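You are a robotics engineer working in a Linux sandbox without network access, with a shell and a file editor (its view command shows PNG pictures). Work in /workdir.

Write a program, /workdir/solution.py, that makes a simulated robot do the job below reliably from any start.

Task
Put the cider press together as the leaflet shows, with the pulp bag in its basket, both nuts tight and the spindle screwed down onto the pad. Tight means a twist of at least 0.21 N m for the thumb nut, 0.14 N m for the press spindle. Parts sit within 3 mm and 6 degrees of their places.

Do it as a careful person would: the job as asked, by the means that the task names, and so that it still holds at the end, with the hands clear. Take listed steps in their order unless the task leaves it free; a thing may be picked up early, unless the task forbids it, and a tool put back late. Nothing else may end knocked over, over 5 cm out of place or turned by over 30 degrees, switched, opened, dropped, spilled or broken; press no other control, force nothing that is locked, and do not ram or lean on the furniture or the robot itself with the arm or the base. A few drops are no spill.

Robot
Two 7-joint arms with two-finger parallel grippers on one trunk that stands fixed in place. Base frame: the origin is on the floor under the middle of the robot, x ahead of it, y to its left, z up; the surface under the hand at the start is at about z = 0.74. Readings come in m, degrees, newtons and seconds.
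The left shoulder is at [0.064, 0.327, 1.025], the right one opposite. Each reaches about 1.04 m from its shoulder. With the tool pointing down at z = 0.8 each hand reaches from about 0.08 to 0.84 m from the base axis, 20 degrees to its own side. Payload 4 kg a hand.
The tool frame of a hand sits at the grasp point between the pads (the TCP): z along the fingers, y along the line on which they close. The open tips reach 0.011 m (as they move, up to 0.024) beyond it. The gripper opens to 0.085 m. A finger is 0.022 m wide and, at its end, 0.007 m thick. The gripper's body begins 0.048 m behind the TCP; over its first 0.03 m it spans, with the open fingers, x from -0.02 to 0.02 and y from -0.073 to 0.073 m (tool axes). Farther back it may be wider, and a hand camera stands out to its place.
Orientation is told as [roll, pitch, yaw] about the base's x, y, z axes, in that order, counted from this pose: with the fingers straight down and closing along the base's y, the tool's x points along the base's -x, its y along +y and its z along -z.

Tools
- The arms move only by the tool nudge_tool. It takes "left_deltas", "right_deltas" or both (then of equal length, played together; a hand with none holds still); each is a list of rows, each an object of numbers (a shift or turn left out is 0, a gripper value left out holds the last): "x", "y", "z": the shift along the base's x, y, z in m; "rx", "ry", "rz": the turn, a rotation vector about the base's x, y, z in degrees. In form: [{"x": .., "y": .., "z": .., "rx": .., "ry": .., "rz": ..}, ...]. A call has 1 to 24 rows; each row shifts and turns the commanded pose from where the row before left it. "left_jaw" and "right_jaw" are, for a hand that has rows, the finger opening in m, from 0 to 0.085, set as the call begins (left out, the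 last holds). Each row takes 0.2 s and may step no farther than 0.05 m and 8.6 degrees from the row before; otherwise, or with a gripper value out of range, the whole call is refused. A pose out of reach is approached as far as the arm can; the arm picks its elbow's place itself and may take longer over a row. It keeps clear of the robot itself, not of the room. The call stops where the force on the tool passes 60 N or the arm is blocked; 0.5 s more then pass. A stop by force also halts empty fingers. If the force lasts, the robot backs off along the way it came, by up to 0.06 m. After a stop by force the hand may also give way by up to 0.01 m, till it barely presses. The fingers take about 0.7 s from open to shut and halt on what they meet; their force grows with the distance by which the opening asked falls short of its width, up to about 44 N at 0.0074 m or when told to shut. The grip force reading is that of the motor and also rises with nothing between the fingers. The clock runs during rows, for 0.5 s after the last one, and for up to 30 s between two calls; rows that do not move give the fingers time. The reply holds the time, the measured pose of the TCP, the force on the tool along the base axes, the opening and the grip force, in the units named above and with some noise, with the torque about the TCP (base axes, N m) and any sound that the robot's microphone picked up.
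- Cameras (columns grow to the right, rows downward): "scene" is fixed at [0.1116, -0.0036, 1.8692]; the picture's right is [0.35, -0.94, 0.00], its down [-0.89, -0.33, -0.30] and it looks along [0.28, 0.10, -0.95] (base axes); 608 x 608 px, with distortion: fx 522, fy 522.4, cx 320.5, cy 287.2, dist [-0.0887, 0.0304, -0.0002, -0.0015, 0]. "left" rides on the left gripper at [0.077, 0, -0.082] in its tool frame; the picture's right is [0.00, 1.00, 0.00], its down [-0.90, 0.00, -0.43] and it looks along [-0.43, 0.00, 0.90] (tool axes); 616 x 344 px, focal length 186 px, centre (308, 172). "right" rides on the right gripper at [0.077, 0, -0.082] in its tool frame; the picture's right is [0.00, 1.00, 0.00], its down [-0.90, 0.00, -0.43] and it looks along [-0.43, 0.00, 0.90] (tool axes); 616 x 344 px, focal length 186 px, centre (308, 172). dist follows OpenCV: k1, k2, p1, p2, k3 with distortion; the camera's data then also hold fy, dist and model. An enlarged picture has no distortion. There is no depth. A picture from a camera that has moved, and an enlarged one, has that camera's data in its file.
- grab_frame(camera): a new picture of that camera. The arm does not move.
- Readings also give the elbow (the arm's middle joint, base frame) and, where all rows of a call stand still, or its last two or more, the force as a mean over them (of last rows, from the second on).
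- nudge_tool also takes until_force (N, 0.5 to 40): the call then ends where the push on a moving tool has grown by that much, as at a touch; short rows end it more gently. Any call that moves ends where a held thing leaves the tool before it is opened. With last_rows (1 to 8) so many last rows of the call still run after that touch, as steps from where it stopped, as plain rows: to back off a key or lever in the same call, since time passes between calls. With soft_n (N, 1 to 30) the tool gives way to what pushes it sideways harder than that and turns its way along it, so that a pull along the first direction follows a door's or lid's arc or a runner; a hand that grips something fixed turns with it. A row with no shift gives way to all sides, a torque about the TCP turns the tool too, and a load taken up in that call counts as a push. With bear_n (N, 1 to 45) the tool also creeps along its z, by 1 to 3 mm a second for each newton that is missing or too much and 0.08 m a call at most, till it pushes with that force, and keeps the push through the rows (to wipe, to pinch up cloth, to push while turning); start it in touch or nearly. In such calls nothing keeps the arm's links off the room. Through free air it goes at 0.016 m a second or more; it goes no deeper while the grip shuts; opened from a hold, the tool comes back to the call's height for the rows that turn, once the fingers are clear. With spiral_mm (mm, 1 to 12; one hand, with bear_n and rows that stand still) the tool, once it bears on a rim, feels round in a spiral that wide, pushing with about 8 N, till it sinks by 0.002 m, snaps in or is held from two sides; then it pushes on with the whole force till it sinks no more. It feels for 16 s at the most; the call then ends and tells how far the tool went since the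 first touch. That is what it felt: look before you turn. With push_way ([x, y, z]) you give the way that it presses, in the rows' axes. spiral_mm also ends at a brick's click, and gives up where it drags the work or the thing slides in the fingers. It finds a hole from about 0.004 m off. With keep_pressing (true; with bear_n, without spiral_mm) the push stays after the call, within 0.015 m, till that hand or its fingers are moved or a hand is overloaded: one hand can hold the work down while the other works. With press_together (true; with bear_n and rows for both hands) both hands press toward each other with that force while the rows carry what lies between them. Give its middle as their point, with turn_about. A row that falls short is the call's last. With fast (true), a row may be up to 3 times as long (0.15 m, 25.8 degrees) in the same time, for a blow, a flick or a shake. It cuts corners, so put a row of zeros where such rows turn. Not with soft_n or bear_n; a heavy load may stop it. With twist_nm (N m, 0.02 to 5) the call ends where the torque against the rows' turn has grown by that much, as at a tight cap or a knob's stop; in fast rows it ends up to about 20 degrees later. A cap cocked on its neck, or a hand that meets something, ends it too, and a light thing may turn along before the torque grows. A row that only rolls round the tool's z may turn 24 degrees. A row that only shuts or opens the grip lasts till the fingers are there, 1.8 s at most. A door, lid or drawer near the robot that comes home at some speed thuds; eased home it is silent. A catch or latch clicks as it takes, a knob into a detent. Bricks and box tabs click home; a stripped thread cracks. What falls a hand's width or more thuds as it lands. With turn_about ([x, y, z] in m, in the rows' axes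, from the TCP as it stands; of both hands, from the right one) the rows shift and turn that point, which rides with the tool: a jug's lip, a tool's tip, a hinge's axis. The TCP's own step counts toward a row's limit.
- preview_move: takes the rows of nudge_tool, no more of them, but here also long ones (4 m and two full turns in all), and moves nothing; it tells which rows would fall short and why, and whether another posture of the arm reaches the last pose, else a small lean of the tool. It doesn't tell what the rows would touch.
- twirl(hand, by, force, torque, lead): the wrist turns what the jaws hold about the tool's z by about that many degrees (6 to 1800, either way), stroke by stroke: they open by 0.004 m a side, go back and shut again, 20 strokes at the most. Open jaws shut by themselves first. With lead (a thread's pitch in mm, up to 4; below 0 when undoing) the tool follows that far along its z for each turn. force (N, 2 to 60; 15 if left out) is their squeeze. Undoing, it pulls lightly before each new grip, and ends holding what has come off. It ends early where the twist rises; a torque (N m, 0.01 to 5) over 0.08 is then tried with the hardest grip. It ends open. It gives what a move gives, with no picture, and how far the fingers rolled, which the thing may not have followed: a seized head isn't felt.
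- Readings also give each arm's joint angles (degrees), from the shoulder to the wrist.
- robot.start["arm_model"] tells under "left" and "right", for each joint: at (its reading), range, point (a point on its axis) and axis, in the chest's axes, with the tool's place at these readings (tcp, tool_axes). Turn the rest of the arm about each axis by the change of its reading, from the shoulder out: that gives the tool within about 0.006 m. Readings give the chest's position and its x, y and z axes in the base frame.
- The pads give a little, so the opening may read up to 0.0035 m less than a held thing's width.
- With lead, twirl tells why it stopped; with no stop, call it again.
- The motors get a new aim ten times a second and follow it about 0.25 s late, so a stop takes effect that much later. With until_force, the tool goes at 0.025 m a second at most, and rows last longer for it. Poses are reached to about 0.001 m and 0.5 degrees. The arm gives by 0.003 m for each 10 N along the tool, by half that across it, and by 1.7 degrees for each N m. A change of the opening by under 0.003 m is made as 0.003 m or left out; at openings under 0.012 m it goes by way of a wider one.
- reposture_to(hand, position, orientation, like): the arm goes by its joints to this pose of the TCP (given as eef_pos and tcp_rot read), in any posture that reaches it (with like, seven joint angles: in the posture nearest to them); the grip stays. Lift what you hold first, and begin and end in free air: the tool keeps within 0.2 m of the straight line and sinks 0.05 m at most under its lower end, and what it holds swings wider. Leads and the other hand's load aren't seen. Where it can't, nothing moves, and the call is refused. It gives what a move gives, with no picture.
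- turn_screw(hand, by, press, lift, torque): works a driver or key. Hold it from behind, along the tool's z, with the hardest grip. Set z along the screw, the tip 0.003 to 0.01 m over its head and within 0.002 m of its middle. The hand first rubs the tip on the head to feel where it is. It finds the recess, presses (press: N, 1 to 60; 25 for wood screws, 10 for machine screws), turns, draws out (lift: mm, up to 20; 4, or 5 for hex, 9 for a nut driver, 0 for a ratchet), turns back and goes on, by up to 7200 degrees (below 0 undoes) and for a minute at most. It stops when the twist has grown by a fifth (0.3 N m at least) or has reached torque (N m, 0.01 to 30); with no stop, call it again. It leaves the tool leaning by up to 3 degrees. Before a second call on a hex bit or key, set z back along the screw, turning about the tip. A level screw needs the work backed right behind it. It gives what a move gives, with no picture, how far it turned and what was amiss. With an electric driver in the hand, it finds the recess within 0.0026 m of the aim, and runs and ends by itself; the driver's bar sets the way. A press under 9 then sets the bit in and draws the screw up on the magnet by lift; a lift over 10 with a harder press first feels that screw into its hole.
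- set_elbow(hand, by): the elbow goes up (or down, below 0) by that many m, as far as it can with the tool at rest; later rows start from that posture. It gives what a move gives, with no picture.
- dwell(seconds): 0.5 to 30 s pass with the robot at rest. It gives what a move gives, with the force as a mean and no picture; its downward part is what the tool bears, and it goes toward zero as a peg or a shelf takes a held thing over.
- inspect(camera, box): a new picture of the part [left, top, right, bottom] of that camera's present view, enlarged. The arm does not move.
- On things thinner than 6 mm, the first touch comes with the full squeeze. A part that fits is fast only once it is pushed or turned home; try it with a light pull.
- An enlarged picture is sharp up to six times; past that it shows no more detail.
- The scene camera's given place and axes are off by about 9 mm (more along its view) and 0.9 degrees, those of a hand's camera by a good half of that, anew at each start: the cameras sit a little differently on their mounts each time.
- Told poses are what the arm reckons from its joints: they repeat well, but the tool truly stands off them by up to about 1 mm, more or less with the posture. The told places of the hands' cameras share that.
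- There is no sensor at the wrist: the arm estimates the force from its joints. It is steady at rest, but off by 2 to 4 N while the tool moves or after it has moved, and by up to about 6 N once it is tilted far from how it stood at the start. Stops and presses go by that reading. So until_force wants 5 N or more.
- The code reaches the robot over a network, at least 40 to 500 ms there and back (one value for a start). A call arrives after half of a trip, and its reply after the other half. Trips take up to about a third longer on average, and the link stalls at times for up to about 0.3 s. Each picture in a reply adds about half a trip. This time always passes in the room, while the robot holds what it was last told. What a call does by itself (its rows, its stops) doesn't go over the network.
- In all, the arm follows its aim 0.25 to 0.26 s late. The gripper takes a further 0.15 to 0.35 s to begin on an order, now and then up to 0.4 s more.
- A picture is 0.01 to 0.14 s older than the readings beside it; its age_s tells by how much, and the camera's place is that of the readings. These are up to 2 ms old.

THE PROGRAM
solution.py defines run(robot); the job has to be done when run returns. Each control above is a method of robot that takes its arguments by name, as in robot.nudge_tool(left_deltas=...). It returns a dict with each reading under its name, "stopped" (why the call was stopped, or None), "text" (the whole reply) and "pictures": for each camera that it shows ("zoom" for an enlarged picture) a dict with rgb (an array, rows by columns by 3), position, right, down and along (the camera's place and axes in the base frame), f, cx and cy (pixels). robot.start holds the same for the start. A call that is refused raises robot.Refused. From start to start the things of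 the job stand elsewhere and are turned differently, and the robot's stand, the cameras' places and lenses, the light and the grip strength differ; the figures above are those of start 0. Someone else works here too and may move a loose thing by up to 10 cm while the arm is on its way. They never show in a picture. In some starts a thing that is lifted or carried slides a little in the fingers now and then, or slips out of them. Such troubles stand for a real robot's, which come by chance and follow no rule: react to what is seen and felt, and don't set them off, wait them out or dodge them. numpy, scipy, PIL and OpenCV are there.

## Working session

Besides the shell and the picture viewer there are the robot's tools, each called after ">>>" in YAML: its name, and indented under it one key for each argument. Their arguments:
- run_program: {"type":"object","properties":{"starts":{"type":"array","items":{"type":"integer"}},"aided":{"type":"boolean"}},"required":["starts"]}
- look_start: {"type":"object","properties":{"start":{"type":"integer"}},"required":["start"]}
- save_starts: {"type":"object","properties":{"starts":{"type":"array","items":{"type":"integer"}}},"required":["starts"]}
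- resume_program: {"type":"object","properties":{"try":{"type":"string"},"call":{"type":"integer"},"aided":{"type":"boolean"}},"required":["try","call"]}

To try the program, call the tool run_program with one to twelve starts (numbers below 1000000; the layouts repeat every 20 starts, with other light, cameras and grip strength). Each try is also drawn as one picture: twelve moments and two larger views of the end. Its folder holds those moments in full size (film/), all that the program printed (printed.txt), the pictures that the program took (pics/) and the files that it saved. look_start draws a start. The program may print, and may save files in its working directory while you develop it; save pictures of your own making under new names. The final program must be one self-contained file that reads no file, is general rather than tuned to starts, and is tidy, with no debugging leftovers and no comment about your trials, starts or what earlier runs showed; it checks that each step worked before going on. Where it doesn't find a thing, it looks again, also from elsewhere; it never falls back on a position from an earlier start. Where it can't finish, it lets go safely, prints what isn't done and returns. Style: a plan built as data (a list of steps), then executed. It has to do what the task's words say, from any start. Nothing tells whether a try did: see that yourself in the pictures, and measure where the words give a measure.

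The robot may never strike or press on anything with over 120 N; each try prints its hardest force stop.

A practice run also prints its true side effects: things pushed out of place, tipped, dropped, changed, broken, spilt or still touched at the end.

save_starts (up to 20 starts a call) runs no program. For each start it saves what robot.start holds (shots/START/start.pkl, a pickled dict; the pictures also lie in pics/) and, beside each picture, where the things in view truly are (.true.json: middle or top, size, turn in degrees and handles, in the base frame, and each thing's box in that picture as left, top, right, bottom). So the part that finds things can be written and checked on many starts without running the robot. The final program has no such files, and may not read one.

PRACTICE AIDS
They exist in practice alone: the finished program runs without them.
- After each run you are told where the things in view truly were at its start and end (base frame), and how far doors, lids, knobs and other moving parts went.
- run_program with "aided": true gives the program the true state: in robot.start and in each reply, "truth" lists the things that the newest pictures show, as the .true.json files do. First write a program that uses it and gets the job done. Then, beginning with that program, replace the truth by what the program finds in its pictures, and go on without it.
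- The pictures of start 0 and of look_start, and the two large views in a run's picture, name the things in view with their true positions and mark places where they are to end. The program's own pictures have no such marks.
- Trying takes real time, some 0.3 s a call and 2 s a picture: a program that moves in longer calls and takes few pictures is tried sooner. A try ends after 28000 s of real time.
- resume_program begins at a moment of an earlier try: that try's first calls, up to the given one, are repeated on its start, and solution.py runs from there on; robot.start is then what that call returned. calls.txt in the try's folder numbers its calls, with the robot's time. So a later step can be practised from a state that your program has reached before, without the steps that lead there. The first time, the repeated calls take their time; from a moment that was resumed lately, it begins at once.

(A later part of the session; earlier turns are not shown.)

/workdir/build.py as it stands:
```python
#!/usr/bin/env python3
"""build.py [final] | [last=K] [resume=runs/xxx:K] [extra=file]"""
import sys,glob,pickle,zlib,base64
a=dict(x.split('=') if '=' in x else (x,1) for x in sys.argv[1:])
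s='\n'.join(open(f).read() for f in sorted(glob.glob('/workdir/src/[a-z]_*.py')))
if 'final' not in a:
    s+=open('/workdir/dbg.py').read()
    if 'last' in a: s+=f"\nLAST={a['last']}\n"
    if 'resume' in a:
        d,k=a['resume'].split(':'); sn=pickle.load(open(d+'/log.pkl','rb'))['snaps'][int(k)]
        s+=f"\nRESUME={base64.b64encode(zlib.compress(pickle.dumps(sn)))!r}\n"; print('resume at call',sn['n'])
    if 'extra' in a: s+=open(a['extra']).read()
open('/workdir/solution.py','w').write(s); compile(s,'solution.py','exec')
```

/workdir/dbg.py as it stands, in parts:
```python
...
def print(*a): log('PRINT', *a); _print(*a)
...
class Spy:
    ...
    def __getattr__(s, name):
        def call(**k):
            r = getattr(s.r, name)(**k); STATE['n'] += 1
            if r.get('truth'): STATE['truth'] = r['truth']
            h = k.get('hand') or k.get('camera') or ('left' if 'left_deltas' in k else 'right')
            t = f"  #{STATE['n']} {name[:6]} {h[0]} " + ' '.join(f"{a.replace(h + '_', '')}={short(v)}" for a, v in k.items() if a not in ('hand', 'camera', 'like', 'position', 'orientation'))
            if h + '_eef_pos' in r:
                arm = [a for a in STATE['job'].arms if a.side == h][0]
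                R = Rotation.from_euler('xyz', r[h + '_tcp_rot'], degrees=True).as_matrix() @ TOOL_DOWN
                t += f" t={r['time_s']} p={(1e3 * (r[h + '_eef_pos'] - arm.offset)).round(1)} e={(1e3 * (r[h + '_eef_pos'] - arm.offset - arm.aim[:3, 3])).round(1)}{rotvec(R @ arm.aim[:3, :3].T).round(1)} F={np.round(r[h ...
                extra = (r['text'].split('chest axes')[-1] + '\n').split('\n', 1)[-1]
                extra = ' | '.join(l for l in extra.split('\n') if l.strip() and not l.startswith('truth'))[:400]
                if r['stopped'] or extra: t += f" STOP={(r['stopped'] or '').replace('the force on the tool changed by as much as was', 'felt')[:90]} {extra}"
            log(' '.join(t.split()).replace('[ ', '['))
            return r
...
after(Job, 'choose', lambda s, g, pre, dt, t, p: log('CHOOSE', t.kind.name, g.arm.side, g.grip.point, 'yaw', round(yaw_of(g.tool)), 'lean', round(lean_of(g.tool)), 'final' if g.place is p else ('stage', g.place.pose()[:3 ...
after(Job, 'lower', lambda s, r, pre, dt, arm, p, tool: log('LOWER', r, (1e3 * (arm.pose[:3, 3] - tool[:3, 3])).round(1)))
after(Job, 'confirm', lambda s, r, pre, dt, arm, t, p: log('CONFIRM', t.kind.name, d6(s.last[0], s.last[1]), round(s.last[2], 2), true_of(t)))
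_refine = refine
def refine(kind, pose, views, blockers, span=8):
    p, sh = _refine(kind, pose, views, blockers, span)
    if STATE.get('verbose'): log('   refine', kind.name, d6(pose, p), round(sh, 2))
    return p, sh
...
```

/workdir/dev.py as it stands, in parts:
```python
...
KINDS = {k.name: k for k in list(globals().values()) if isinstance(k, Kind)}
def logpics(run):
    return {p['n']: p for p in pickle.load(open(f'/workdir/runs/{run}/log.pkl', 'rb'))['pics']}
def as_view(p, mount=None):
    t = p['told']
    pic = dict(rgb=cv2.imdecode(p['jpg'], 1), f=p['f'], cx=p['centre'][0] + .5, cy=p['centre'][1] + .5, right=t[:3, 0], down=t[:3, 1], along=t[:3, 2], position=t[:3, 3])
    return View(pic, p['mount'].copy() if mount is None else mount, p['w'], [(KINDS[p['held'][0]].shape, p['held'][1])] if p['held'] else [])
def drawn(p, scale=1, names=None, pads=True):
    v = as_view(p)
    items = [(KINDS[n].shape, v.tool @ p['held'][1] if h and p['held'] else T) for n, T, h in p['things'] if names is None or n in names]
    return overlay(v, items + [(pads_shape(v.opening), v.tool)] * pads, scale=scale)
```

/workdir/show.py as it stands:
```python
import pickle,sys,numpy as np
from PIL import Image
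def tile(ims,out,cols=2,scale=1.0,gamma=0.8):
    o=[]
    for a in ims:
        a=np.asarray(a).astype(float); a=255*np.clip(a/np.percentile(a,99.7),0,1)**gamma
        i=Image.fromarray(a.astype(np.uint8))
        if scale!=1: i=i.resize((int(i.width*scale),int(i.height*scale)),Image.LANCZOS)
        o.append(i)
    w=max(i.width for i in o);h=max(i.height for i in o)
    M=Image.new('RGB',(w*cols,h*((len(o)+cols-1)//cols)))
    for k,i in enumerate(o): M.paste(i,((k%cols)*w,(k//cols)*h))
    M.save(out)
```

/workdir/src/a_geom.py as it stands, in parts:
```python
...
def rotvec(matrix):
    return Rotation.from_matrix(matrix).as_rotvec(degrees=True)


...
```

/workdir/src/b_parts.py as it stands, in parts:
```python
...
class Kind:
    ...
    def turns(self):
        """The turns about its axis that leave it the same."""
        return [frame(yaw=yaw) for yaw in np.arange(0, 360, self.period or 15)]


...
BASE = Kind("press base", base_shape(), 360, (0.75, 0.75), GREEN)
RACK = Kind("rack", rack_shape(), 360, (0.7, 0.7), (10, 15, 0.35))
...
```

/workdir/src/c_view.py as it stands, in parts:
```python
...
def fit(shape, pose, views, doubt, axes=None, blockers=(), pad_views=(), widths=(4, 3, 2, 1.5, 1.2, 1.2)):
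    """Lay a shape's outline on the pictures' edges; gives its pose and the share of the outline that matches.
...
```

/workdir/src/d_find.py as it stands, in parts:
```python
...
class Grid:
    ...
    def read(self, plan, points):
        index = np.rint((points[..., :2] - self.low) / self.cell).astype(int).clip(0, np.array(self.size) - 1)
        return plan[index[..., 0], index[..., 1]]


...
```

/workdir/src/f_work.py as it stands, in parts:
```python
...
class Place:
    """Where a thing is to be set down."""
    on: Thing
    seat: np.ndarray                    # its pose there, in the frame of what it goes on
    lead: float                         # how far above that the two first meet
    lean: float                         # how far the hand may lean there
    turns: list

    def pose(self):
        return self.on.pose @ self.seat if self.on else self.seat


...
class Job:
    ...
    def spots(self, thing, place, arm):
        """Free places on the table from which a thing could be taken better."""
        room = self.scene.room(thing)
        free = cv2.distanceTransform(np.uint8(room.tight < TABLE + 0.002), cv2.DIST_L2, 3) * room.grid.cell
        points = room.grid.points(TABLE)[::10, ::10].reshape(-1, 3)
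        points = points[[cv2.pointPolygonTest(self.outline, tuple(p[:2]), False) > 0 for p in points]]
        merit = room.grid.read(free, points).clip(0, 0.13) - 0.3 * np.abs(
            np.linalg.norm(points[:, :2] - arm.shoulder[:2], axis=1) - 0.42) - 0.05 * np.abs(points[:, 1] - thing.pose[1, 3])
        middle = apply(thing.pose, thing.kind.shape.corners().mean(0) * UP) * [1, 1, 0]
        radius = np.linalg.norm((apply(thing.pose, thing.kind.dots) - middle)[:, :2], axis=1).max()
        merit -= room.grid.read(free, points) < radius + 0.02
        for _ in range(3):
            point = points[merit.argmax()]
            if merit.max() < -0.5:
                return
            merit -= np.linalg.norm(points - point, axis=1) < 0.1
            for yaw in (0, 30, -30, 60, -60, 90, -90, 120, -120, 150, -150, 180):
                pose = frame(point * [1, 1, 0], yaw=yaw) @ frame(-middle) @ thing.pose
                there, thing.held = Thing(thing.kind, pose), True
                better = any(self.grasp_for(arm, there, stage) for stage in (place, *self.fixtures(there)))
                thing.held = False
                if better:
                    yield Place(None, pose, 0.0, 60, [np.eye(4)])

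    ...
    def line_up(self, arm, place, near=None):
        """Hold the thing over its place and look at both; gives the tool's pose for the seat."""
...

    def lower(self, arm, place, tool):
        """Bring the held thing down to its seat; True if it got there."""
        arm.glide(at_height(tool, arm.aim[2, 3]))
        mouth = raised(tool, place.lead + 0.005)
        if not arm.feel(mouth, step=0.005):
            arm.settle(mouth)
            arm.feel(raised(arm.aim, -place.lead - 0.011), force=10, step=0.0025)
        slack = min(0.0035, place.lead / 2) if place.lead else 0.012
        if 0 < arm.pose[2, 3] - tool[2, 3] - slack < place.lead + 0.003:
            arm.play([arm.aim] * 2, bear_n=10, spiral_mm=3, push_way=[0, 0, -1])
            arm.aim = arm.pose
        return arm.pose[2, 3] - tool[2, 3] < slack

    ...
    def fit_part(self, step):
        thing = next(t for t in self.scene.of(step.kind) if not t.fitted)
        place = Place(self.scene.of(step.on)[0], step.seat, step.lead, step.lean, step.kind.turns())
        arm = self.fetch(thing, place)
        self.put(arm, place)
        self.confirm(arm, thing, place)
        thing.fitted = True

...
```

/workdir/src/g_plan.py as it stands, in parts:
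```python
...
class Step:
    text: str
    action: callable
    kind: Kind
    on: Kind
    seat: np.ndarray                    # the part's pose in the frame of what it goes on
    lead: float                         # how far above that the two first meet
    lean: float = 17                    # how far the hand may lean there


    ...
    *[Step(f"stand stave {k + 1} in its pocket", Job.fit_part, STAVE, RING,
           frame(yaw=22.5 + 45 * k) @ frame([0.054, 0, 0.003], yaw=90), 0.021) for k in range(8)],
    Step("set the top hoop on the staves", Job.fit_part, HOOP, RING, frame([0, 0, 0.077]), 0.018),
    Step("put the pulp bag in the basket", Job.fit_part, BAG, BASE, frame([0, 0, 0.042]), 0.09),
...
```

```bash
cd /workdir && grep -v '^#' runs/011_start4/log.txt | cut -c1-200 | head -150
```

```text
STEP 1 stand stave 1 in its pocket after call 66
CHOOSE stave left (0, 0, 92) yaw 89 lean 0 final 0.1s
   refine rack [-0.3  0.1  0.   0.   0.   0.1] 0.88
   refine rack [-0.3 -0.1  0.   0.   0.   1.4] 0.82
   refine rack [-0.3  0.1  0.   0.   0.   1.4] 0.88
   refine rack [9.2 0.6 0.  0.  0.  1.4] 0.72
LOCATE rack [-0.3  0.1  0.   0.   0.   0.1]  0.9s
   refine stave [ 0.5 -0.5  0.   0.   0.   0.2] 0.86
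LOCATE stave [ 0.2 -0.5  0.   0.   0.   0.2] true-est [-0.2  0.9  0. ] yaw -0.5 tilt 0 c [0.475, 0.375, 0.792] 0.9s
HOLD [-0.   0.2  0.4  0.1  0.8  0.1] true-est [0.2 0.7 0. ] yaw 0.3 tilt 0 c [0.447, -0.026, 0.86]
   refine pocket ring [-0.8 -0.4  0.   0.   0.  -0.1] 0.62
LOWER True [-0.2 -0.4  0.9]
   refine stave [-1.3  0.2  0.   0.   0.  -0. ] 0.68
CONFIRM stave [-1.3  0.2  0.   0.   0.  -0. ] 0.68 true-est [-0.4 -0.3  1. ] yaw 0.1 tilt 0 c [0.446, -0.026, 0.826]
STEP 2 stand stave 2 in its pocket after call 87
CHOOSE stave left (0, 0, 92) yaw 89 lean 0 final 0.0s
   refine rack [-0.1  0.   0.   0.   0.  -0. ] 0.87
   refine rack [-0.1  0.   0.   0.   0.   1.4] 0.87
   refine rack [2.6 0.1 0.  0.  0.  1.3] 0.82
   refine rack [ 7.4 -0.1  0.   0.   0.   1.4] 0.59
LOCATE rack [-0.1  0.   0.   0.   0.  -0. ]  0.8s
   refine stave [ 0.1 -0.2  0.   0.   0.  -0.1] 0.83
LOCATE stave [-0.  -0.2  0.   0.   0.  -0.1] true-est [-0.7  0.4  0. ] yaw -0.2 tilt 0 c [0.474, 0.309, 0.792] 0.8s
HOLD [ 0.4  0.2  0.   0.2  0.7 -0.1] true-est [-0.6  0.4  0.2] yaw -0.3 tilt 0 c [0.418, 0.005, 0.929]
   refine pocket ring [0.  0.1 0.  0.  0.  0.4] 0.64
LOWER True [ 0.5 -0.2  1.1]
   refine stave [-1.   0.4  0.   0.   0.   0.2] 0.7
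CONFIRM stave [-1.   0.4  0.   0.   0.   0.2] 0.7 true-est [0.8 0.  1. ] yaw -0.5 tilt 0 c [0.418, 0.004, 0.826]
STEP 3 stand stave 3 in its pocket after call 106
CHOOSE stave left (0, 0, 92) yaw 89 lean 0 final 0.0s
   refine rack [ 0.1 -0.   0.   0.   0.  -0. ] 0.87
   refine rack [ 0.1 -0.   0.   0.   0.   1.4] 0.87
   refine rack [-0.7  0.   0.   0.   0.   1.4] 0.82
   refine rack [0.  0.3 0.  0.  0.  1.3] 0.57
LOCATE rack [ 0.1 -0.   0.   0.   0.  -0. ]  0.8s
   refine stave [ 0.3 -0.2  0.   0.   0.  -0.4] 0.86
LOCATE stave [ 0.5 -0.2  0.   0.   0.  -0.4] true-est [0.1 0.8 0. ] yaw 0.1 tilt 0 c [0.474, 0.243, 0.792] 0.8s
HOLD [-0.1  0.2  0.5 -0.   0.6 -0.3] true-est [-0.1 -0.   0.5] yaw 0.2 tilt 0 c [0.376, 0.005, 0.929]
   refine pocket ring [ 0.2 -0.4  0.   0.   0.   0.2] 0.65
LOWER True [0.2 0.2 0.8]
   refine stave [-1.5 -0.8  0.   0.   0.   1. ] 0.58
CONFIRM stave [-1.5 -0.8  0.   0.   0.   1. ] 0.58 true-est [-0.8  0.1  1. ] yaw -1.5 tilt 0 c [0.377, 0.005, 0.826]
STEP 4 stand stave 4 in its pocket after call 126
CHOOSE stave left (0, 0, 92) yaw 89 lean 0 final 0.0s
   refine rack [-0.4 -0.   0.   0.   0.   0. ] 0.88
   refine rack [-0.4 -0.1  0.   0.   0.   1.4] 0.88
   refine rack [2.8 0.2 0.  0.  0.  1.4] 0.84
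LOCATE rack [-0.4 -0.   0.   0.   0.   0. ]  0.7s
   refine stave [ 0.3 -0.3  0.   0.   0.   0. ] 0.88
LOCATE stave [-0.1 -0.3  0.   0.   0.   0. ] true-est [0.1 0.4 0. ] yaw -0.3 tilt 0 c [0.473, 0.177, 0.792] 0.7s
HOLD [ 0.1  0.   0.7  0.   0.6 -0.2] true-est [0.1 0.3 1. ] yaw 0.1 tilt 0 c [0.347, -0.025, 0.929]
   refine pocket ring [0.2 0.6 0.  0.  0.  0.1] 0.66
LOWER True [-0.5 -0.4  0.6]
   refine stave [-0.4  0.8  0.   0.   0.  -0.8] 0.63
CONFIRM stave [-0.4  0.8  0.   0.   0.  -0.8] 0.63 true-est [-1.1  0.6  1. ] yaw 0.2 tilt 0 c [0.347, -0.024, 0.826]
STEP 5 stand stave 5 in its pocket after call 143
CHOOSE stave left (0, 0, 92) yaw 89 lean 0 final 0.0s
   refine rack [ 0.3 -0.1  0.   0.   0.  -0.1] 0.89
   refine rack [ 0.4 -0.1  0.   0.   0.   1.3] 0.89
   refine rack [2.2 0.2 0.  0.  0.  1.2] 0.83
   refine rack [0.8 1.7 0.  0.  0.  1.2] 0.62
LOCATE rack [ 0.3 -0.1  0.   0.   0.  -0.1]  0.7s
   refine stave [ 0.8 -0.5  0.   0.   0.   0.4] 0.86
LOCATE stave [ 1.2 -0.4  0.   0.   0.   0.3] true-est [-0.3  1.8  0. ] yaw -0.6 tilt 0 c [0.52, 0.375, 0.792] 0.8s
HOLD [-0.3  0.   0.1  0.2  0.8  0.1] true-est [-0.6  0.8  0.1] yaw 0.3 tilt 0 c [0.346, -0.064, 0.929]
   refine pocket ring [ 0.1 -0.1  0.   0.   0.  -0.2] 0.65
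LOWER True [-0.1 -0.   1. ]
   refine stave [-1.5  0.3  0.   0.   0.  -0.1] 0.63
CONFIRM stave [-1.5  0.3  0.   0.   0.  -0.1] 0.63 true-est [-0.3  0.3  1. ] yaw -0.2 tilt 0 c [0.346, -0.064, 0.826]
STEP 6 stand stave 6 in its pocket after call 163
CHOOSE stave left (0, 0, 92) yaw 89 lean 0 final 0.0s
   refine rack [-0.3 -0.1  0.   0.   0.   0. ] 0.89
   refine rack [ 0.9 -0.   0.   0.   0.   1.3] 0.85
   refine rack [0.3 0.1 0.  0.  0.  1.3] 0.85
   refine rack [-15.4  -0.6  -0.    0.    0.    1.3] 0.89
LOCATE rack [-0.3 -0.1  0.   0.   0.   0. ]  0.7s
   refine stave [ 0.4 -0.5  0.   0.   0.   0.1] 0.88
LOCATE stave [ 0.  -0.5  0.   0.   0.   0.1] true-est [-0.3  1.1  0. ] yaw -0.3 tilt 0 c [0.519, 0.309, 0.792] 0.8s
HOLD [ 0.5  0.1  0.1  0.   0.4 -0.1] true-est [-0.2  1.1 -0.2] yaw -0.7 tilt 0 c [0.376, -0.095, 0.929]
   refine pocket ring [-0.3  0.4  0.   0.   0.  -0.4] 0.69
LOWER True [ 0.4 -0.5  1.1]
   refine stave [-0.3  0.2  0.   0.   0.  -0.2] 0.53
CONFIRM stave [-0.3  0.2  0.   0.   0.  -0.2] 0.53 true-est [ 0.6 -0.1  1. ] yaw 0.3 tilt 0 c [0.375, -0.095, 0.826]
STEP 7 stand stave 7 in its pocket after call 182
CHOOSE stave left (0, 0, 92) yaw 89 lean 0 final 0.0s
   refine rack [ 0.3 -0.   0.   0.   0.   0.2] 0.88
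   refine rack [ 0.3 -0.   0.   0.   0.   1.4] 0.88
   refine rack [-0.8  0.   0.   0.   0.   1.5] 0.83
   refine rack [ 4.5  0.2 -0.   0.   0.   1.1] 0.59
LOCATE rack [ 0.3 -0.   0.   0.   0.   0.2]  0.7s
   refine stave [ 0.4  0.1  0.   0.   0.  -0.7] 0.88
LOCATE stave [ 0.6  0.1  0.   0.   0.  -0.6] true-est [0.1 1.3 0. ] yaw 0.4 tilt 0 c [0.519, 0.243, 0.792] 0.7s
HOLD [ 0.4  0.1 -0.  -0.2  1.3  0.1] true-est [1.  1.5 0. ] yaw 0.2 tilt 0 c [0.415, -0.095, 0.929]
   refine pocket ring [-0.2 -0.5  0.   0.   0.   0.1] 0.67
LOWER True [-0.4 -0.4  1.1]
   refine stave [-2.  -0.8  0.   0.   0.   1.6] 0.54
CONFIRM stave [-2.  -0.8  0.   0.   0.   1.6] 0.54 true-est [-0.3  0.2  1. ] yaw -1.6 tilt 0 c [0.417, -0.095, 0.826]
STEP 8 stand stave 8 in its pocket after call 203
CHOOSE stave left (0, 0, 92) yaw 89 lean 0 final 0.0s
   refine rack [-0.5 -0.   0.   0.   0.   0.1] 0.87
   refine rack [-0.   3.1  0.   0.   0.   1.5] 0.88
   refine rack [-0.4 -3.1  0.   0.   0.   1.5] 0.87
LOCATE rack [-0.5 -0.   0.   0.   0.   0.1]  0.7s
   refine stave [ 0.7  0.1  0.   0.   0.  -1. ] 0.87
LOCATE stave [ 0.1  0.2  0.   0.   0.  -0.9] true-est [-0.3  1.   0. ] yaw 0.6 tilt 0 c [0.518, 0.177, 0.792] 0.8s
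HOLD [ 0.2  0.1  0.2 -0.2  0.7 -0.1] true-est [0.3 0.4 0.2] yaw -0.1 tilt 0 c [0.446, -0.067, 0.928]
   refine pocket ring [0.4 0.2 0.  0.  0.  0.6] 0.64
LOWER True [ 0.4 -0.1  0.8]
   refine stave [-0.6  0.3  0.   0.   0.  -0.2] 0.66
CONFIRM stave [-0.6  0.3  0.   0.   0.  -0.2] 0.66 true-est [-0.9  0.1  1. ] yaw -0.4 tilt 0 c [0.446, -0.067, 0.826]
STEP 9 set the top hoop on the staves after call 222
CHOOSE top hoop right [51.7373 21.4303 21.    ] yaw -169 lean 0 final 0.1s
   refine top hoop [0.5 0.3 0.  0.  0.  0. ] 0.76
   refine top hoop [-1.9  2.1  0.   0.   0.  -2. ] 0.76
   refine top hoop [-0.3 -0.7 -0.   0.   0.   0.3] 0.26
LOCATE top hoop [0.5 0.3 0.  0.  0.  0. ] true-est [-0.6 -1.5 -0.5] yaw -0.0 tilt 0 c [0.388, -0.29, 0.75] 0.2s
HOLD [-0.  -0.5 -1.3  0.2 -0.3 -0. ] true-est [-0.6 -1.1 -1.3] yaw -0.2 tilt 0 c [0.395, -0.048, 0.896]
   refine pocket ring [-0.2  1.7  0.   0.   0.  -0.1] 0.69
LOWER False [-1.2 -0.4  4.1]
HOLD [ 0.1 -0.   0.3 -0.3 -0.  -0.1] true-est [ 0.3 -1.3 -1.6] yaw -0.2 tilt 1 c [0.397, -0.046, 0.894]
   refine pocket ring [-0.3 -1.1  0.   0.   0.  -0.3] 0.68
LOWER True [-0.4  2.4  2.3]
   refine top hoop [0.8 1.3 0.  0.  0.  2.5] 0.56
CONFIRM top hoop [0.8 1.3 0.  0.  0.  2.5] 0.56 true-est [-0.  -2.3  1.5] yaw -0.2 tilt 0 c [0.395, -0.047, 0.865]
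STEP 10 put the pulp bag in the basket after call 252
CHOOSE pulp bag left (0, 0, 88) yaw 165 lean 0 final 0.1s
   refine pulp bag [0.2 0.1 0.  0.  0.  0. ] 0.68
   refine pulp bag [-5.8  3.1  0.   0.   0.   0. ] 0.68
LOCATE pulp bag [0.2 0.1 0.  0.  0.  0. ] true-est [-0.  1.  0.] yaw 0.0 tilt 0 c [0.333, 0.401, 0.784] 0.1s
HOLD [ 0.7  0.2  0.5 -0.1  0.4 -0. ] true-est [-0.5  1.4  0.7] yaw -0.2 tilt 0 c [0.395, -0.044, 0.932]
   refine press base [-0.2  0.3  0.   0.   0.   0. ] 0.77
LOWER True [ 0.6  0.6 -0.4]
   refine pulp bag [-0.9  1.   0.   0.   0.   0. ] 0.53
CONFIRM pulp bag [-0.9  1.   0.   0.   0.   0. ] 0.53 true-est [-0.3  0.3  0. ] yaw -0.5 tilt 0 c [0.397, -0.045, 0.826]
STEP 11 lay the pressing plate on the bag after call 276
CHOOSE pressing plate right (0, 0, 30) yaw 165 lean 0 final 0.1s
   refine pressing plate [0.8 0.2 0.  0.  0.  0. ] 0.79
   refine pressing plate [0.8 0.2 0.  0.  0.  0. ] 0.79
LOCATE pressing plate [0.8 0.2 0.  0.  0.  0. ] true-est [-0.7 -1.1  0. ] yaw 0.0 tilt 0 c [0.338, -0.518, 0.755] 0.1s
HOLD [ 0.5  0.1 -1.4  0.1  0.7  0. ] true-est [-0.3 -1.  -1.3] yaw -0.2 tilt 0 c [0.397, -0.047, 0.904]
   refine press base [-0.  -1.3  0.   0.   0.   0.1] 0.78
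LOWER True [ 0.1 -4.   3.4]
   refine pressing plate [ 1.1 -0.9  0.   0.   0.   0. ] 0.35
CONFIRM pressing plate [ 1.1 -0.9  0.   0.   0.   0. ] 0.35 true-est [-1.1 -6.6  3. ] yaw 0.5 tilt 0 c [0.397, -0.051, 0.863]
STEP 12 set the pressure pad on the plate after call 299
CHOOSE pressure pad right (0, 0, 16) yaw -135 lean 0 final 0.1s
   refine pressure pad [-0.2  0.2  0.   0.   0.   0. ] 0.79
   refine pressure pad [-3.2 -2.8  0.   0.   0.   0. ] 0.79
LOCATE pressure pad [-0.2  0.2  0.   0.   0.   0. ] true-est [ 0.5 -1.   0. ] yaw 0.0 tilt 0 c [0.639, -0.162, 0.748] 0.1s
HOLD [ 1.3  0.  -1.7 -0.2  0.4  0. ] true-est [-0.2 -2.1 -1.9] yaw 0.4 tilt 0 c [0.399, -0.045, 0.897]
```

View /workdir/runs/011_start4/film.png

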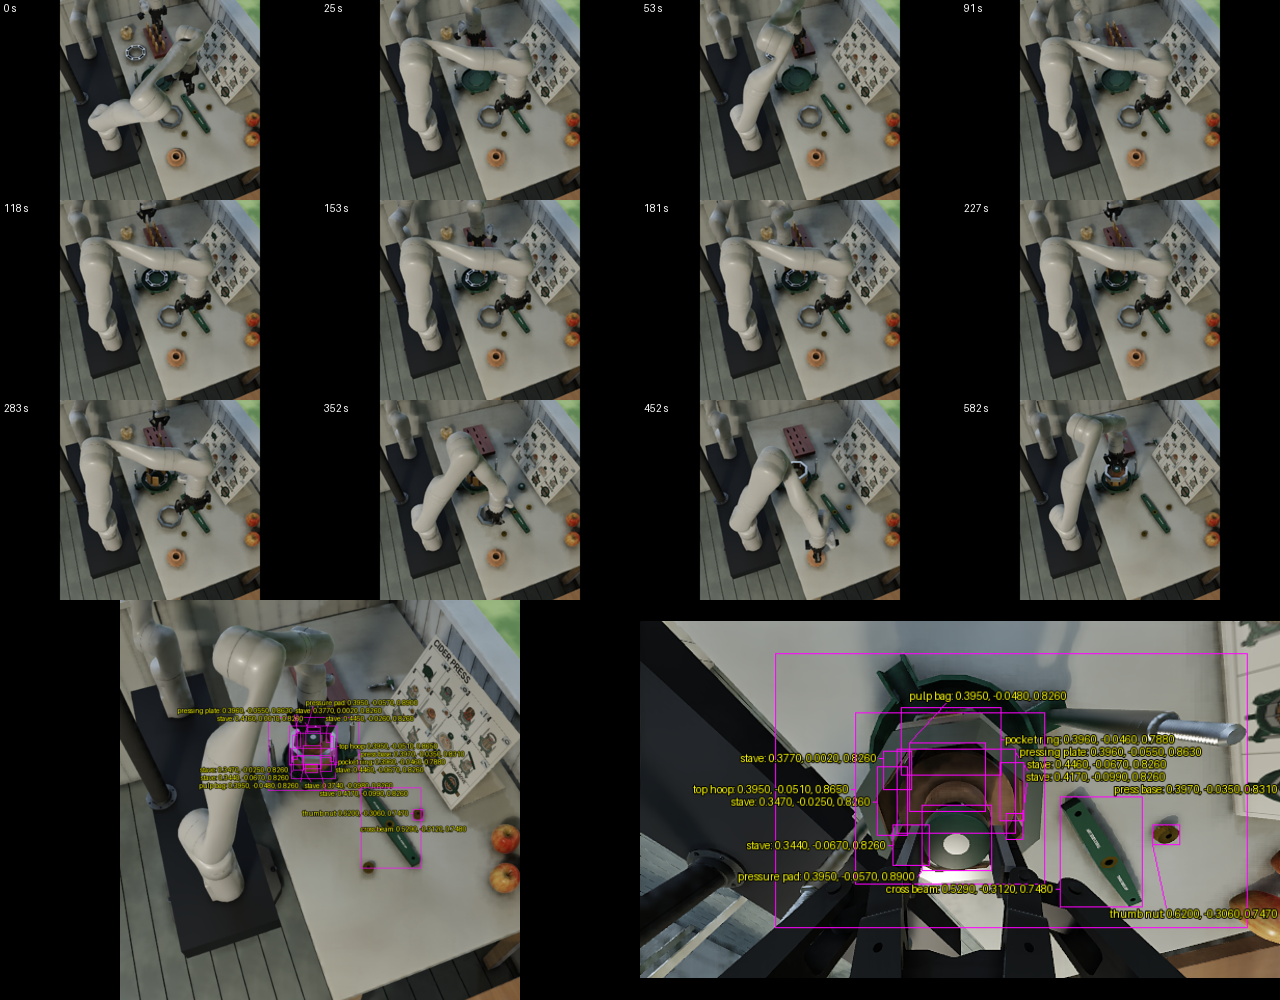

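```bash
cd /workdir && awk '/STEP 9/,/STEP 10/' runs/011_start4/log.txt | sed 's/ q=\[[^]]*\]//' | cut -c1-420 | sed -n '14,45p'; awk '/STEP 11/,/STEP 12/' runs/011_start4/log.txt | sed 's/ q=\[[^]]*\]//' | cut -c1-420 | tail -12
cat > tmp/v1.py <<'EOF'
from dev import *
P=logpics('011_start4')
ns=[n for n in P if n>222]; print(ns)
tile([drawn(P[n]) for n in ns if n in (235,237,252,264,276,288,299,311,313)or 0][:6],'tmp/o.png',2,1,1)
EOF
./py tmp/v1.py
```

```text
#230 nudge_ r deltas=1r[0.0,0.0,0.0,0.0,0.0,0.0] jaw=0.0 t=350.7 p=[399.8 -343.3 774.1] e=[-0. 0. -0.1][-0.1 0.1 0.2] F=[1 0 -1] Tz=-0.02 w=12.2
#231 nudge_ r deltas=3r[0.0,0.0,30.0,0.0,0.0,0.0] t=351.9 p=[399.4 -343.8 803.2] e=[-0.4 -0.5 -1. ][-0.1 0.2 0.2] F=[0 1 -2] Tz=-0.19 w=12.2
#232 nudge_ r deltas=14r[63.6,282.6,121.9,-0.1,0.0,55.3] t=355.4 p=[462.4 -61. 924.7] e=[-1. -0.3 -1.4][-0.1 -0.2 -0. ] F=[1 -1 -1] Tz=-0.1 w=12.2
#233 inspec r box=[0, 30, 505, 312]
#234 nudge_ r deltas=1r[-15.2,-7.6,-6.0,0.0,0.0,0.0] t=356.3 p=[447.5 -68.9 919.9] e=[-0.7 -0.6 -0.2][-0. -0.3 -0. ] F=[0 -2 0] Tz=0.08 w=12.2
#235 inspec r box=[0, 30, 505, 312]
HOLD [-0.  -0.5 -1.3  0.2 -0.3 -0. ] true-est [-0.6 -1.1 -1.3] yaw -0.2 tilt 0 c [0.395, -0.048, 0.896]
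   refine pocket ring [-0.2  1.7  0.   0.   0.  -0.1] 0.69
#236 nudge_ r deltas=1r[0.2,1.4,0.0,0.2,-0.3,-0.1] t=357.3 p=[447.6 -68. 918.9] e=[-0.7 -1.1 -1.2][-0.3 0.1 0.1] F=[0 -2 0] Tz=0.06 w=12.2
#237 nudge_ r deltas=3r[0.0,0.0,-11.3,0.0,-0.0,0.0] until_force=8 t=358.5 p=[447.5 -67.7 908. ] e=[-0.8 -0.8 -0.8][-0.3 0.1 0.1] F=[-1 -2 1] Tz=0.19 w=12.2
#238 nudge_ r deltas=1r[0.7,0.6,0.6,0.3,-0.0,-0.1] t=359.2 p=[448. -66.6 908.8] e=[-1. -0.3 -0.6][-0.1 -0.1 0.2] F=[-1 -2 1] Tz=0.1 w=12.2
#239 nudge_ r deltas=12r[0.0,0.0,-29.0,0.0,0.0,0.0] until_force=10 t=361.9 p=[448.9 -66.9 893. ] e=[-0.1 -0.6 12.6][-0.1 0.1 0.1] F=[-1 -2 -1] Tz=0.03 w=12.2 STOP=stopped in row 10 (right hand): felt asked; the commanded pose now lies on the row's line, stopped in row 10 (right hand): the force on the tool changed by as much as was asked; the commanded pose now lies on the row's line, as far along as the tool got
#240 nudge_ r deltas=2r[0.0,0.0,0.0,0.0,0.0,0.0] bear_n=10 spiral_mm=3 push_way=[0, 0, -1] t=379.1 p=[447.1 -67.3 889.9] e=[-1.8 -0.4 -3.1][0.3 -0.3 -1.5] F=[0 2 4] Tz=0.02 w=12.2
LOWER False [-1.2 -0.4  4.1]
#241 nudge_ r deltas=2r[0.0,0.0,26.5,0.0,0.0,0.0] t=380.1 p=[446.2 -69.3 912.8] e=[-0.9 -2. -3.6][-0.3 0.5 1.1] F=[-1 -3 -1] Tz=0.1 w=12.2
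#242 nudge_ r deltas=2r[17.3,9.9,12.1,-0.2,-0.3,0.4] t=381.1 p=[463.3 -59. 924.4] e=[-0.2 0.4 -0.5][-0.1 -0.3 0.1] F=[-1 -1 -2] Tz=0.26 w=12.2
#243 inspec r box=[0, 30, 510, 315]
#244 nudge_ r deltas=1r[-15.2,-7.6,-6.1,-0.0,0.0,0.0] t=382.1 p=[448.2 -66.8 919. ] e=[-0.1 0.1 0.2][-0.1 -0.3 0.1] F=[0 -2 -1] Tz=0.06 w=12.2
#245 inspec r box=[0, 30, 510, 315]
HOLD [ 0.1 -0.   0.3 -0.3 -0.  -0.1] true-est [ 0.3 -1.3 -1.6] yaw -0.2 tilt 1 c [0.397, -0.046, 0.894]
   refine pocket ring [-0.3 -1.1  0.   0.   0.  -0.3] 0.68
#246 nudge_ r deltas=1r[-0.3,-1.5,0.0,0.2,0.3,-0.4] t=383.1 p=[448.1 -68.2 919. ] e=[0.1 0.2 0.2][-0.1 -0.2 -0. ] F=[0 -1 -1] Tz=0.2 w=12.2
#247 nudge_ r deltas=2r[0.0,0.0,-9.7,0.0,0.0,0.0] until_force=8 t=384.1 p=[447.9 -68.2 909.2] e=[-0.1 0.2 0.2][-0.1 -0.3 -0. ] F=[0 0 0] Tz=-0.06 w=12.2
#248 nudge_ r deltas=12r[0.0,0.0,-29.0,0.0,0.0,0.0] until_force=10 t=387.0 p=[447.8 -68. 889.8] e=[-0.2 0.4 9.8][-0.1 -0.2 -0. ] F=[-3 1 1] Tz=0.07 w=12.2 STOP=stopped in row 12 (right hand): felt asked; the commanded pose now lies on the row's line, stopped in row 12 (right hand): the force on the tool changed by as much as was asked; the commanded pose now lies on the row's line, as far along as the tool got
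#249 nudge_ r deltas=2r[0.0,0.0,0.0,0.0,0.0,0.0] bear_n=10 spiral_mm=3 push_way=[0, 0, -1] t=404.1 p=[447.6 -66. 888.3] e=[-0.2 2. -1.5][-0.1 -0.2 2.3] F=[-1 -3 8] Tz=-0.19 w=12.2
LOWER True [-0.4  2.4  2.3]
#250 nudge_ r deltas=1r[0.0,0.0,0.0,0.0,0.0,0.0] jaw=0.028 t=406.2 p=[447.7 -66. 888.4] e=[0.1 0. 0.1][0.1 -0.1 -0.1] F=[0 0 0] Tz=-0.17 w=28.5
#251 nudge_ r deltas=4r[0.0,0.0,46.0,0.0,0.0,0.0] t=407.6 p=[446.7 -64.9 930.3] e=[-0.9 1.1 -4. ][0.1 -0.1 -1.1] F=[0 -1 -1] Tz=-0.01 w=28.5
#252 inspec r box=[0, 7, 504, 289]
   refine top hoop [0.8 1.3 0.  0.  0.  2.5] 0.56
CONFIRM top hoop [0.8 1.3 0.  0.  0.  2.5] 0.56 true-est [-0.  -2.3  1.5] yaw -0.2 tilt 0 c [0.395, -0.047, 0.865]
STEP 10 put the pulp bag in the basket after call 252
#292 nudge_ r deltas=3r[0.0,0.0,-11.4,-0.0,0.0,0.0] until_force=8 t=467.7 p=[397. -44.6 914.4] e=[0.4 0.9 -1.2][-0.2 0.3 -0.1] F=[1 -1 0] Tz=0.12 w=49.3
#293 nudge_ r deltas=1r[-0.3,-0.7,1.0,0.2,-0.2,0.0] t=468.5 p=[396.2 -46. 915.2] e=[-0.1 0.2 -1.4][0.1 0.4 -0.2] F=[0 -1 1] Tz=-0.07 w=49.3
#294 nudge_ r deltas=1r[0.3,0.4,0.3,-0.2,-0.1,0.1] t=469.3 p=[396.6 -44.9 916.3] e=[-0.1 0.9 -0.6][0.1 -0. -0.2] F=[0 -2 1] Tz=0.09 w=49.3
#295 nudge_ r deltas=17r[0.0,0.0,-41.0,0.0,0.0,0.0] until_force=10 t=473.2 p=[396.3 -45.1 885.2] e=[-0.4 0.7 9.3][0.2 0.3 -0.1] F=[1 0 0] Tz=0.19 w=49.3 STOP=stopped in row 17 (right hand): felt asked; the commanded pose now lies on the row's line, stopped in row 17 (right hand): the force on the tool changed by as much as was asked; the commanded pose now lies on the row's line, as far along as the tool got
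#296 nudge_ r deltas=2r[0.0,0.0,0.0,0.0,0.0,0.0] bear_n=10 spiral_mm=3 push_way=[0, 0, -1] t=490.4 p=[396.7 -49.5 884. ] e=[0.4 -4.4 -1.2][-0. -0.2 -1. ] F=[4 0 8] Tz=0.05 w=48.3
LOWER True [ 0.1 -4.   3.4]
#297 nudge_ r deltas=1r[0.0,0.0,0.0,0.0,0.0,0.0] jaw=0.062 t=491.9 p=[396.6 -49.7 884. ] e=[-0.1 -0.2 0. ][0. 0. 0.] F=[2 1 0] Tz=0.01 w=62.4
#298 nudge_ r deltas=4r[0.0,0.0,49.0,0.0,0.0,0.0] t=493.3 p=[394.2 -49.8 928.7] e=[-2.5 -0.3 -4.3][0. 0. 1.] F=[1 -1 0] Tz=0.03 w=62.4
#299 inspec r box=[139, 83, 454, 259]
   refine pressing plate [ 1.1 -0.9  0.   0.   0.   0. ] 0.35
CONFIRM pressing plate [ 1.1 -0.9  0.   0.   0.   0. ] 0.35 true-est [-1.1 -6.6  3. ] yaw 0.5 tilt 0 c [0.397, -0.051, 0.863]
STEP 12 set the pressure pad on the plate after call 299
[226, 233, 235, 243, 245, 252, 255, 264, 266, 276, 279, 288, 290, 299, 301, 308, 310, 318, 320, 329, 331]
```

```bash
cd /workdir && cat > tmp/v2.py <<'EOF'
from dev import *
P=logpics('010_start4'); Q=logpics('011_start4')
base=[T for n,T,h in P[45]['things'] if n=='press base'][0]
for ns,m in (((14,16,18,20),P[45]['mount']),((33,35,37,39),Q[226]['mount'])):
    V=[as_view(P[n],m) for n in ns]
    T,s=fit(BASE.shape,base,V,(3,3,3,0,0,1)); print(T[:3,3],s)
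    T,s=fit(BASE.shape,base,V,(3,3,3,1,1,1)); print(T[:3,3],rotvec(T[:3,:3]@base[:3,:3].T),s)
    for v in V: 
        T,s=fit(BASE.shape,base,[v],(3,3,3,0,0,1)); print('  ',T[:3,3],s)
for n in (56,):
    T,s=fit(BASE.shape,base,[as_view(P[n])],(3,3,3,0,0,1)); print(n,T[:3,3],s)
for n in (233,235,264,266,288,290,308,310):
    p=Q[n]; v=as_view(p)
    T,s=fit(BASE.shape,base,[v],(3,3,3,0,0,1),blockers=[(KINDS[k].shape,T) for k,T,h in p['things'] if not h and k!='press base']); print(n,p['hand'],T[:3,3],s)
tile([drawn(Q[n]) for n in (235,252,266,276,290,310)],'tmp/o.png',2,1,1)
EOF
./py tmp/v2.py
```

```text
[ 0.3969 -0.0468  0.739 ] 0.7781582310102865
[ 0.3969 -0.0468  0.739 ] [ 0.0077 -0.0654  0.1603] 0.7794131787684726
   [ 0.397  -0.0471  0.7387] 0.7491487854649183
   [ 0.3969 -0.0469  0.7394] 0.8176983204297362
   [ 0.3968 -0.0466  0.7384] 0.8044963601927092
   [ 0.3968 -0.0467  0.739 ] 0.7688989909788728
[ 0.3966 -0.0449  0.7399] 0.78357532851358
[ 0.3967 -0.0448  0.7399] [ 0.0576 -0.1248  0.1307] 0.7860879685587048
   [ 0.3965 -0.0449  0.7394] 0.762426462472664
   [ 0.3966 -0.0449  0.7401] 0.7885955944559286
   [ 0.3966 -0.0448  0.7393] 0.7992819661760828
   [ 0.3967 -0.0449  0.7401] 0.7976186336106859
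56 [ 0.3967 -0.0462  0.7397] 0.7967700197361061
233 right [ 0.3967 -0.0451  0.7396] 0.7699378353273877
235 right [ 0.3966 -0.0451  0.74  ] 0.7659941986980596
264 left [ 0.3969 -0.0465  0.7394] 0.7837233508042616
266 left [ 0.397  -0.0465  0.7394] 0.7683250765509934
288 right [ 0.3971 -0.0452  0.7398] 0.7770889773329839
290 right [ 0.3968 -0.0452  0.7401] 0.7760183006829741
308 right [ 0.3967 -0.0446  0.7404] 0.7112856725416836
310 right [ 0.3968 -0.0449  0.7405] 0.6851899808702921
```

View /workdir/tmp/o.png

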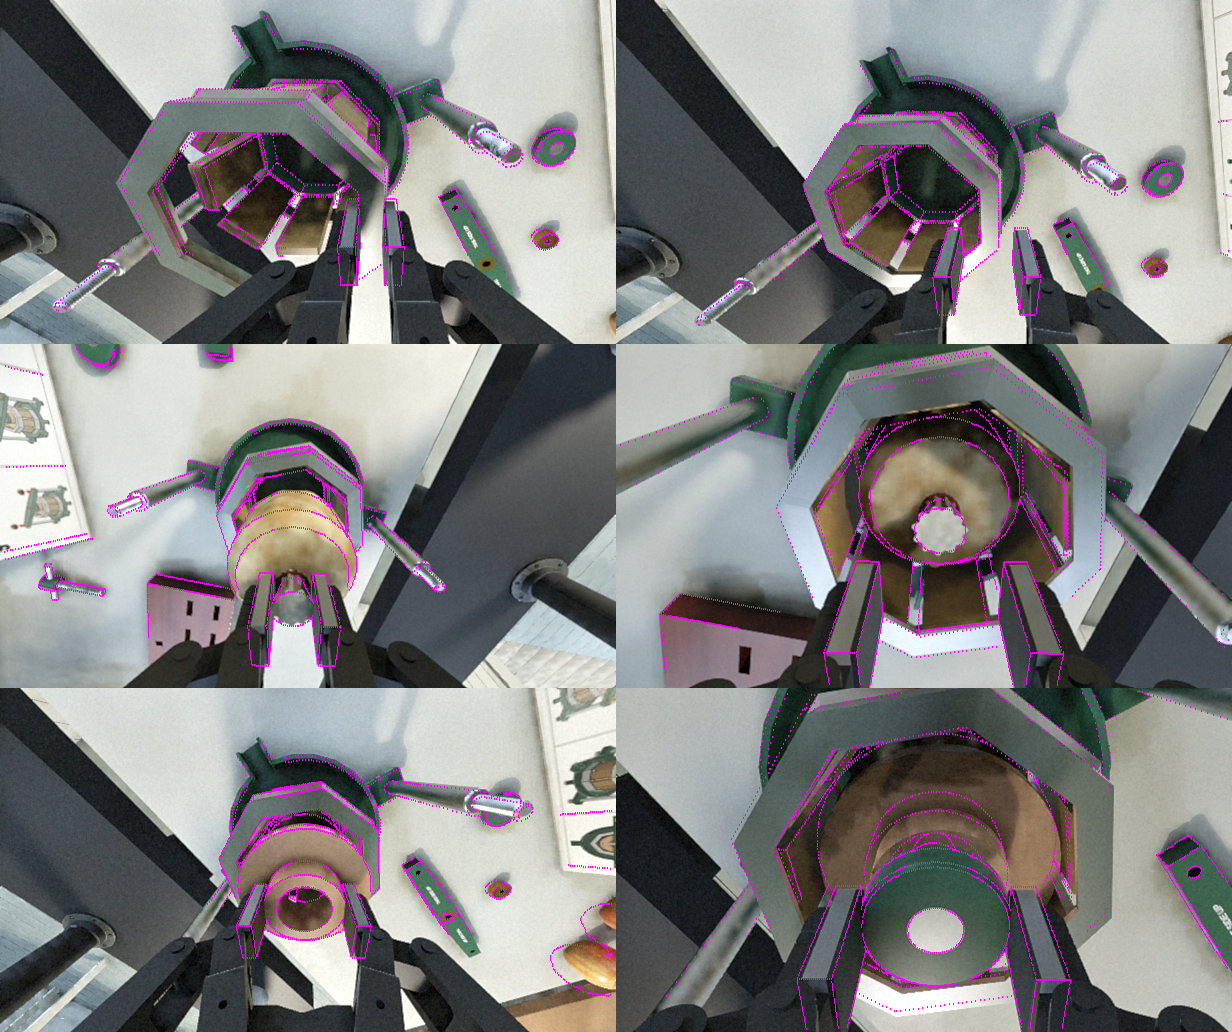

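```bash
cd /workdir && head -3 runs/011_start4/calls.txt; tail -2 runs/011_start4/calls.txt; python3 - <<'EOF'
def sub(f,a,b,c=1):
    s=open(f).read(); assert a in s,(f,a); open(f,'w').write(s.replace(a,b,c))
sub('src/g_plan.py','0, 0.003], yaw=90), 0.021)','0, 0.004], yaw=90), 0.02)')
sub('src/g_plan.py','0.077]), 0.018)','0.0785]), 0.018, slack=0.009)')
sub('src/g_plan.py','0.105]','0.108]')
sub('src/g_plan.py','''    lean: float = 17 ''','''    slack: float = 0.0035               # how far above its seat it may be let go
    lean: float = 17 ''')
sub('src/f_work.py','''    turns: list
''','''    turns: list
    slack: float = 0.012                # how far above its seat it may be let go
''')
sub('src/f_work.py','step.lean, step.kind.turns())','step.lean, step.kind.turns(), step.slack)')
sub('src/f_work.py','''        slack = min(0.0035, place.lead / 2) if place.lead else 0.012
        if 0 < arm.pose[2, 3] - tool[2, 3] - slack < place.lead + 0.003:''','''        slack = place.slack
        if search and 0 < arm.pose[2, 3] - tool[2, 3] - slack < place.lead + 0.003:''')
sub('src/f_work.py','def lower(self, arm, place, tool):','def lower(self, arm, place, tool, search):')
sub('src/f_work.py','''        for _ in range(3):
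            tool = self.line_up(arm, place, tool)
            if self.lower(arm, place, tool):''','''        for attempt in range(3):
            tool = self.line_up(arm, place, tool)
            if self.lower(arm, place, tool, attempt > 0):''')
sub('dbg.py','arm, p, tool: log','arm, p, tool, *a: log')
sub('dbg.py',"if l.strip() and not l.startswith('truth'))","if l.strip() and not l.startswith('truth') and l != r['stopped'])")
sub('dbg.py',"""(r['stopped'] or '').replace('the force on the tool changed by as much as was', 'felt')[:90]""","""(r['stopped'] or '').replace('the force on the tool changed by as much as was asked', 'felt').split('; the commanded')[0][:140]""")
sub('dbg.py','''def refine(kind, pose, views, blockers, span=8):
    p, sh = _refine(kind, pose, views, blockers, span)
    if STATE.get('verbose'):''','''def refine(kind, pose, views, *a, **k):
    p, sh = _refine(kind, pose, views, *a, **k)
    if STATE.get('verbose') and kind is not RACK:''')
EOF
./build.py resume=runs/011_start4:9
```

```text
1 3.2 s nudge_tool
2 5.2 s reposture_to
3 8.2 s nudge_tool
336 581.5 s nudge_tool
337 582.2 s nudge_tool
resume at call 222
```

>>> resume_program:
  try: "runs/011_start4"
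  call: 222
  aided: true

```text
start 4: the program ran to its end; ended at 486 s after 108 calls; force stops 0; side effects: none; picture: runs/012_start4/film.png
truly, at the start (base frame, m): press base middle [0.397, -0.035, 0.831], turned 179.0 degrees; pocket ring middle [0.341, 0.22, 0.752], turned -82.0 degrees; stave middle [0.475, 0.375, 0.792], turned -91.0 degrees; stave middle [0.474, 0.309, 0.792], turned -91.0 degrees; stave middle [0.474, 0.243, 0.792], turned -91.0 degrees; stave middle [0.473, 0.177, 0.792], turned -91.0 degrees; stave middle [0.52, 0.375, 0.792], turned -91.0 degrees; stave middle [0.519, 0.309, 0.792], turned -91.0 degrees; stave middle [0.519, 0.243, 0.792], turned -91.0 degrees; stave middle [0.518, 0.177, 0.792], turned -91.0 degrees; top hoop middle [0.388, -0.29, 0.75], turned 79.0 degrees; pulp bag middle [0.333, 0.401, 0.784], turned -51.0 degrees; pressing plate middle [0.338, -0.518, 0.755], turned -56.0 degrees; pressure pad middle [0.639, -0.162, 0.748], turned 69.0 degrees; cross beam middle [0.529, -0.312, 0.748], turned -81.0 degrees; thumb nut middle [0.62, -0.306, 0.747], turned -24.0 degrees
truly, at the end (base frame, m): press base middle [0.397, -0.035, 0.831], turned 179.0 degrees; pocket ring middle [0.397, -0.046, 0.788], turned -91.0 degrees; stave middle [0.447, -0.025, 0.826], turned -69.0 degrees; stave middle [0.418, 0.005, 0.826], turned -24.0 degrees; stave middle [0.377, 0.005, 0.826], turned -159.0 degrees; stave middle [0.347, -0.024, 0.826], turned -114.0 degrees; stave middle [0.346, -0.065, 0.826], turned -68.0 degrees; stave middle [0.375, -0.095, 0.826], turned -24.0 degrees; stave middle [0.417, -0.095, 0.826], turned -159.0 degrees; stave middle [0.446, -0.067, 0.826], turned -113.0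 degrees; top hoop middle [0.396, -0.046, 0.864], turned 134.0 degrees; pulp bag middle [0.396, -0.046, 0.826], turned -113.0 degrees; pressing plate middle [0.397, -0.047, 0.863], turned 17.0 degrees; pressure pad middle [0.396, -0.048, 0.88], turned 83.0 degrees; cross beam middle [0.397, -0.046, 0.904], turned 178.0 degrees; thumb nut middle [0.62, -0.306, 0.747], turned -24.0 degrees
```

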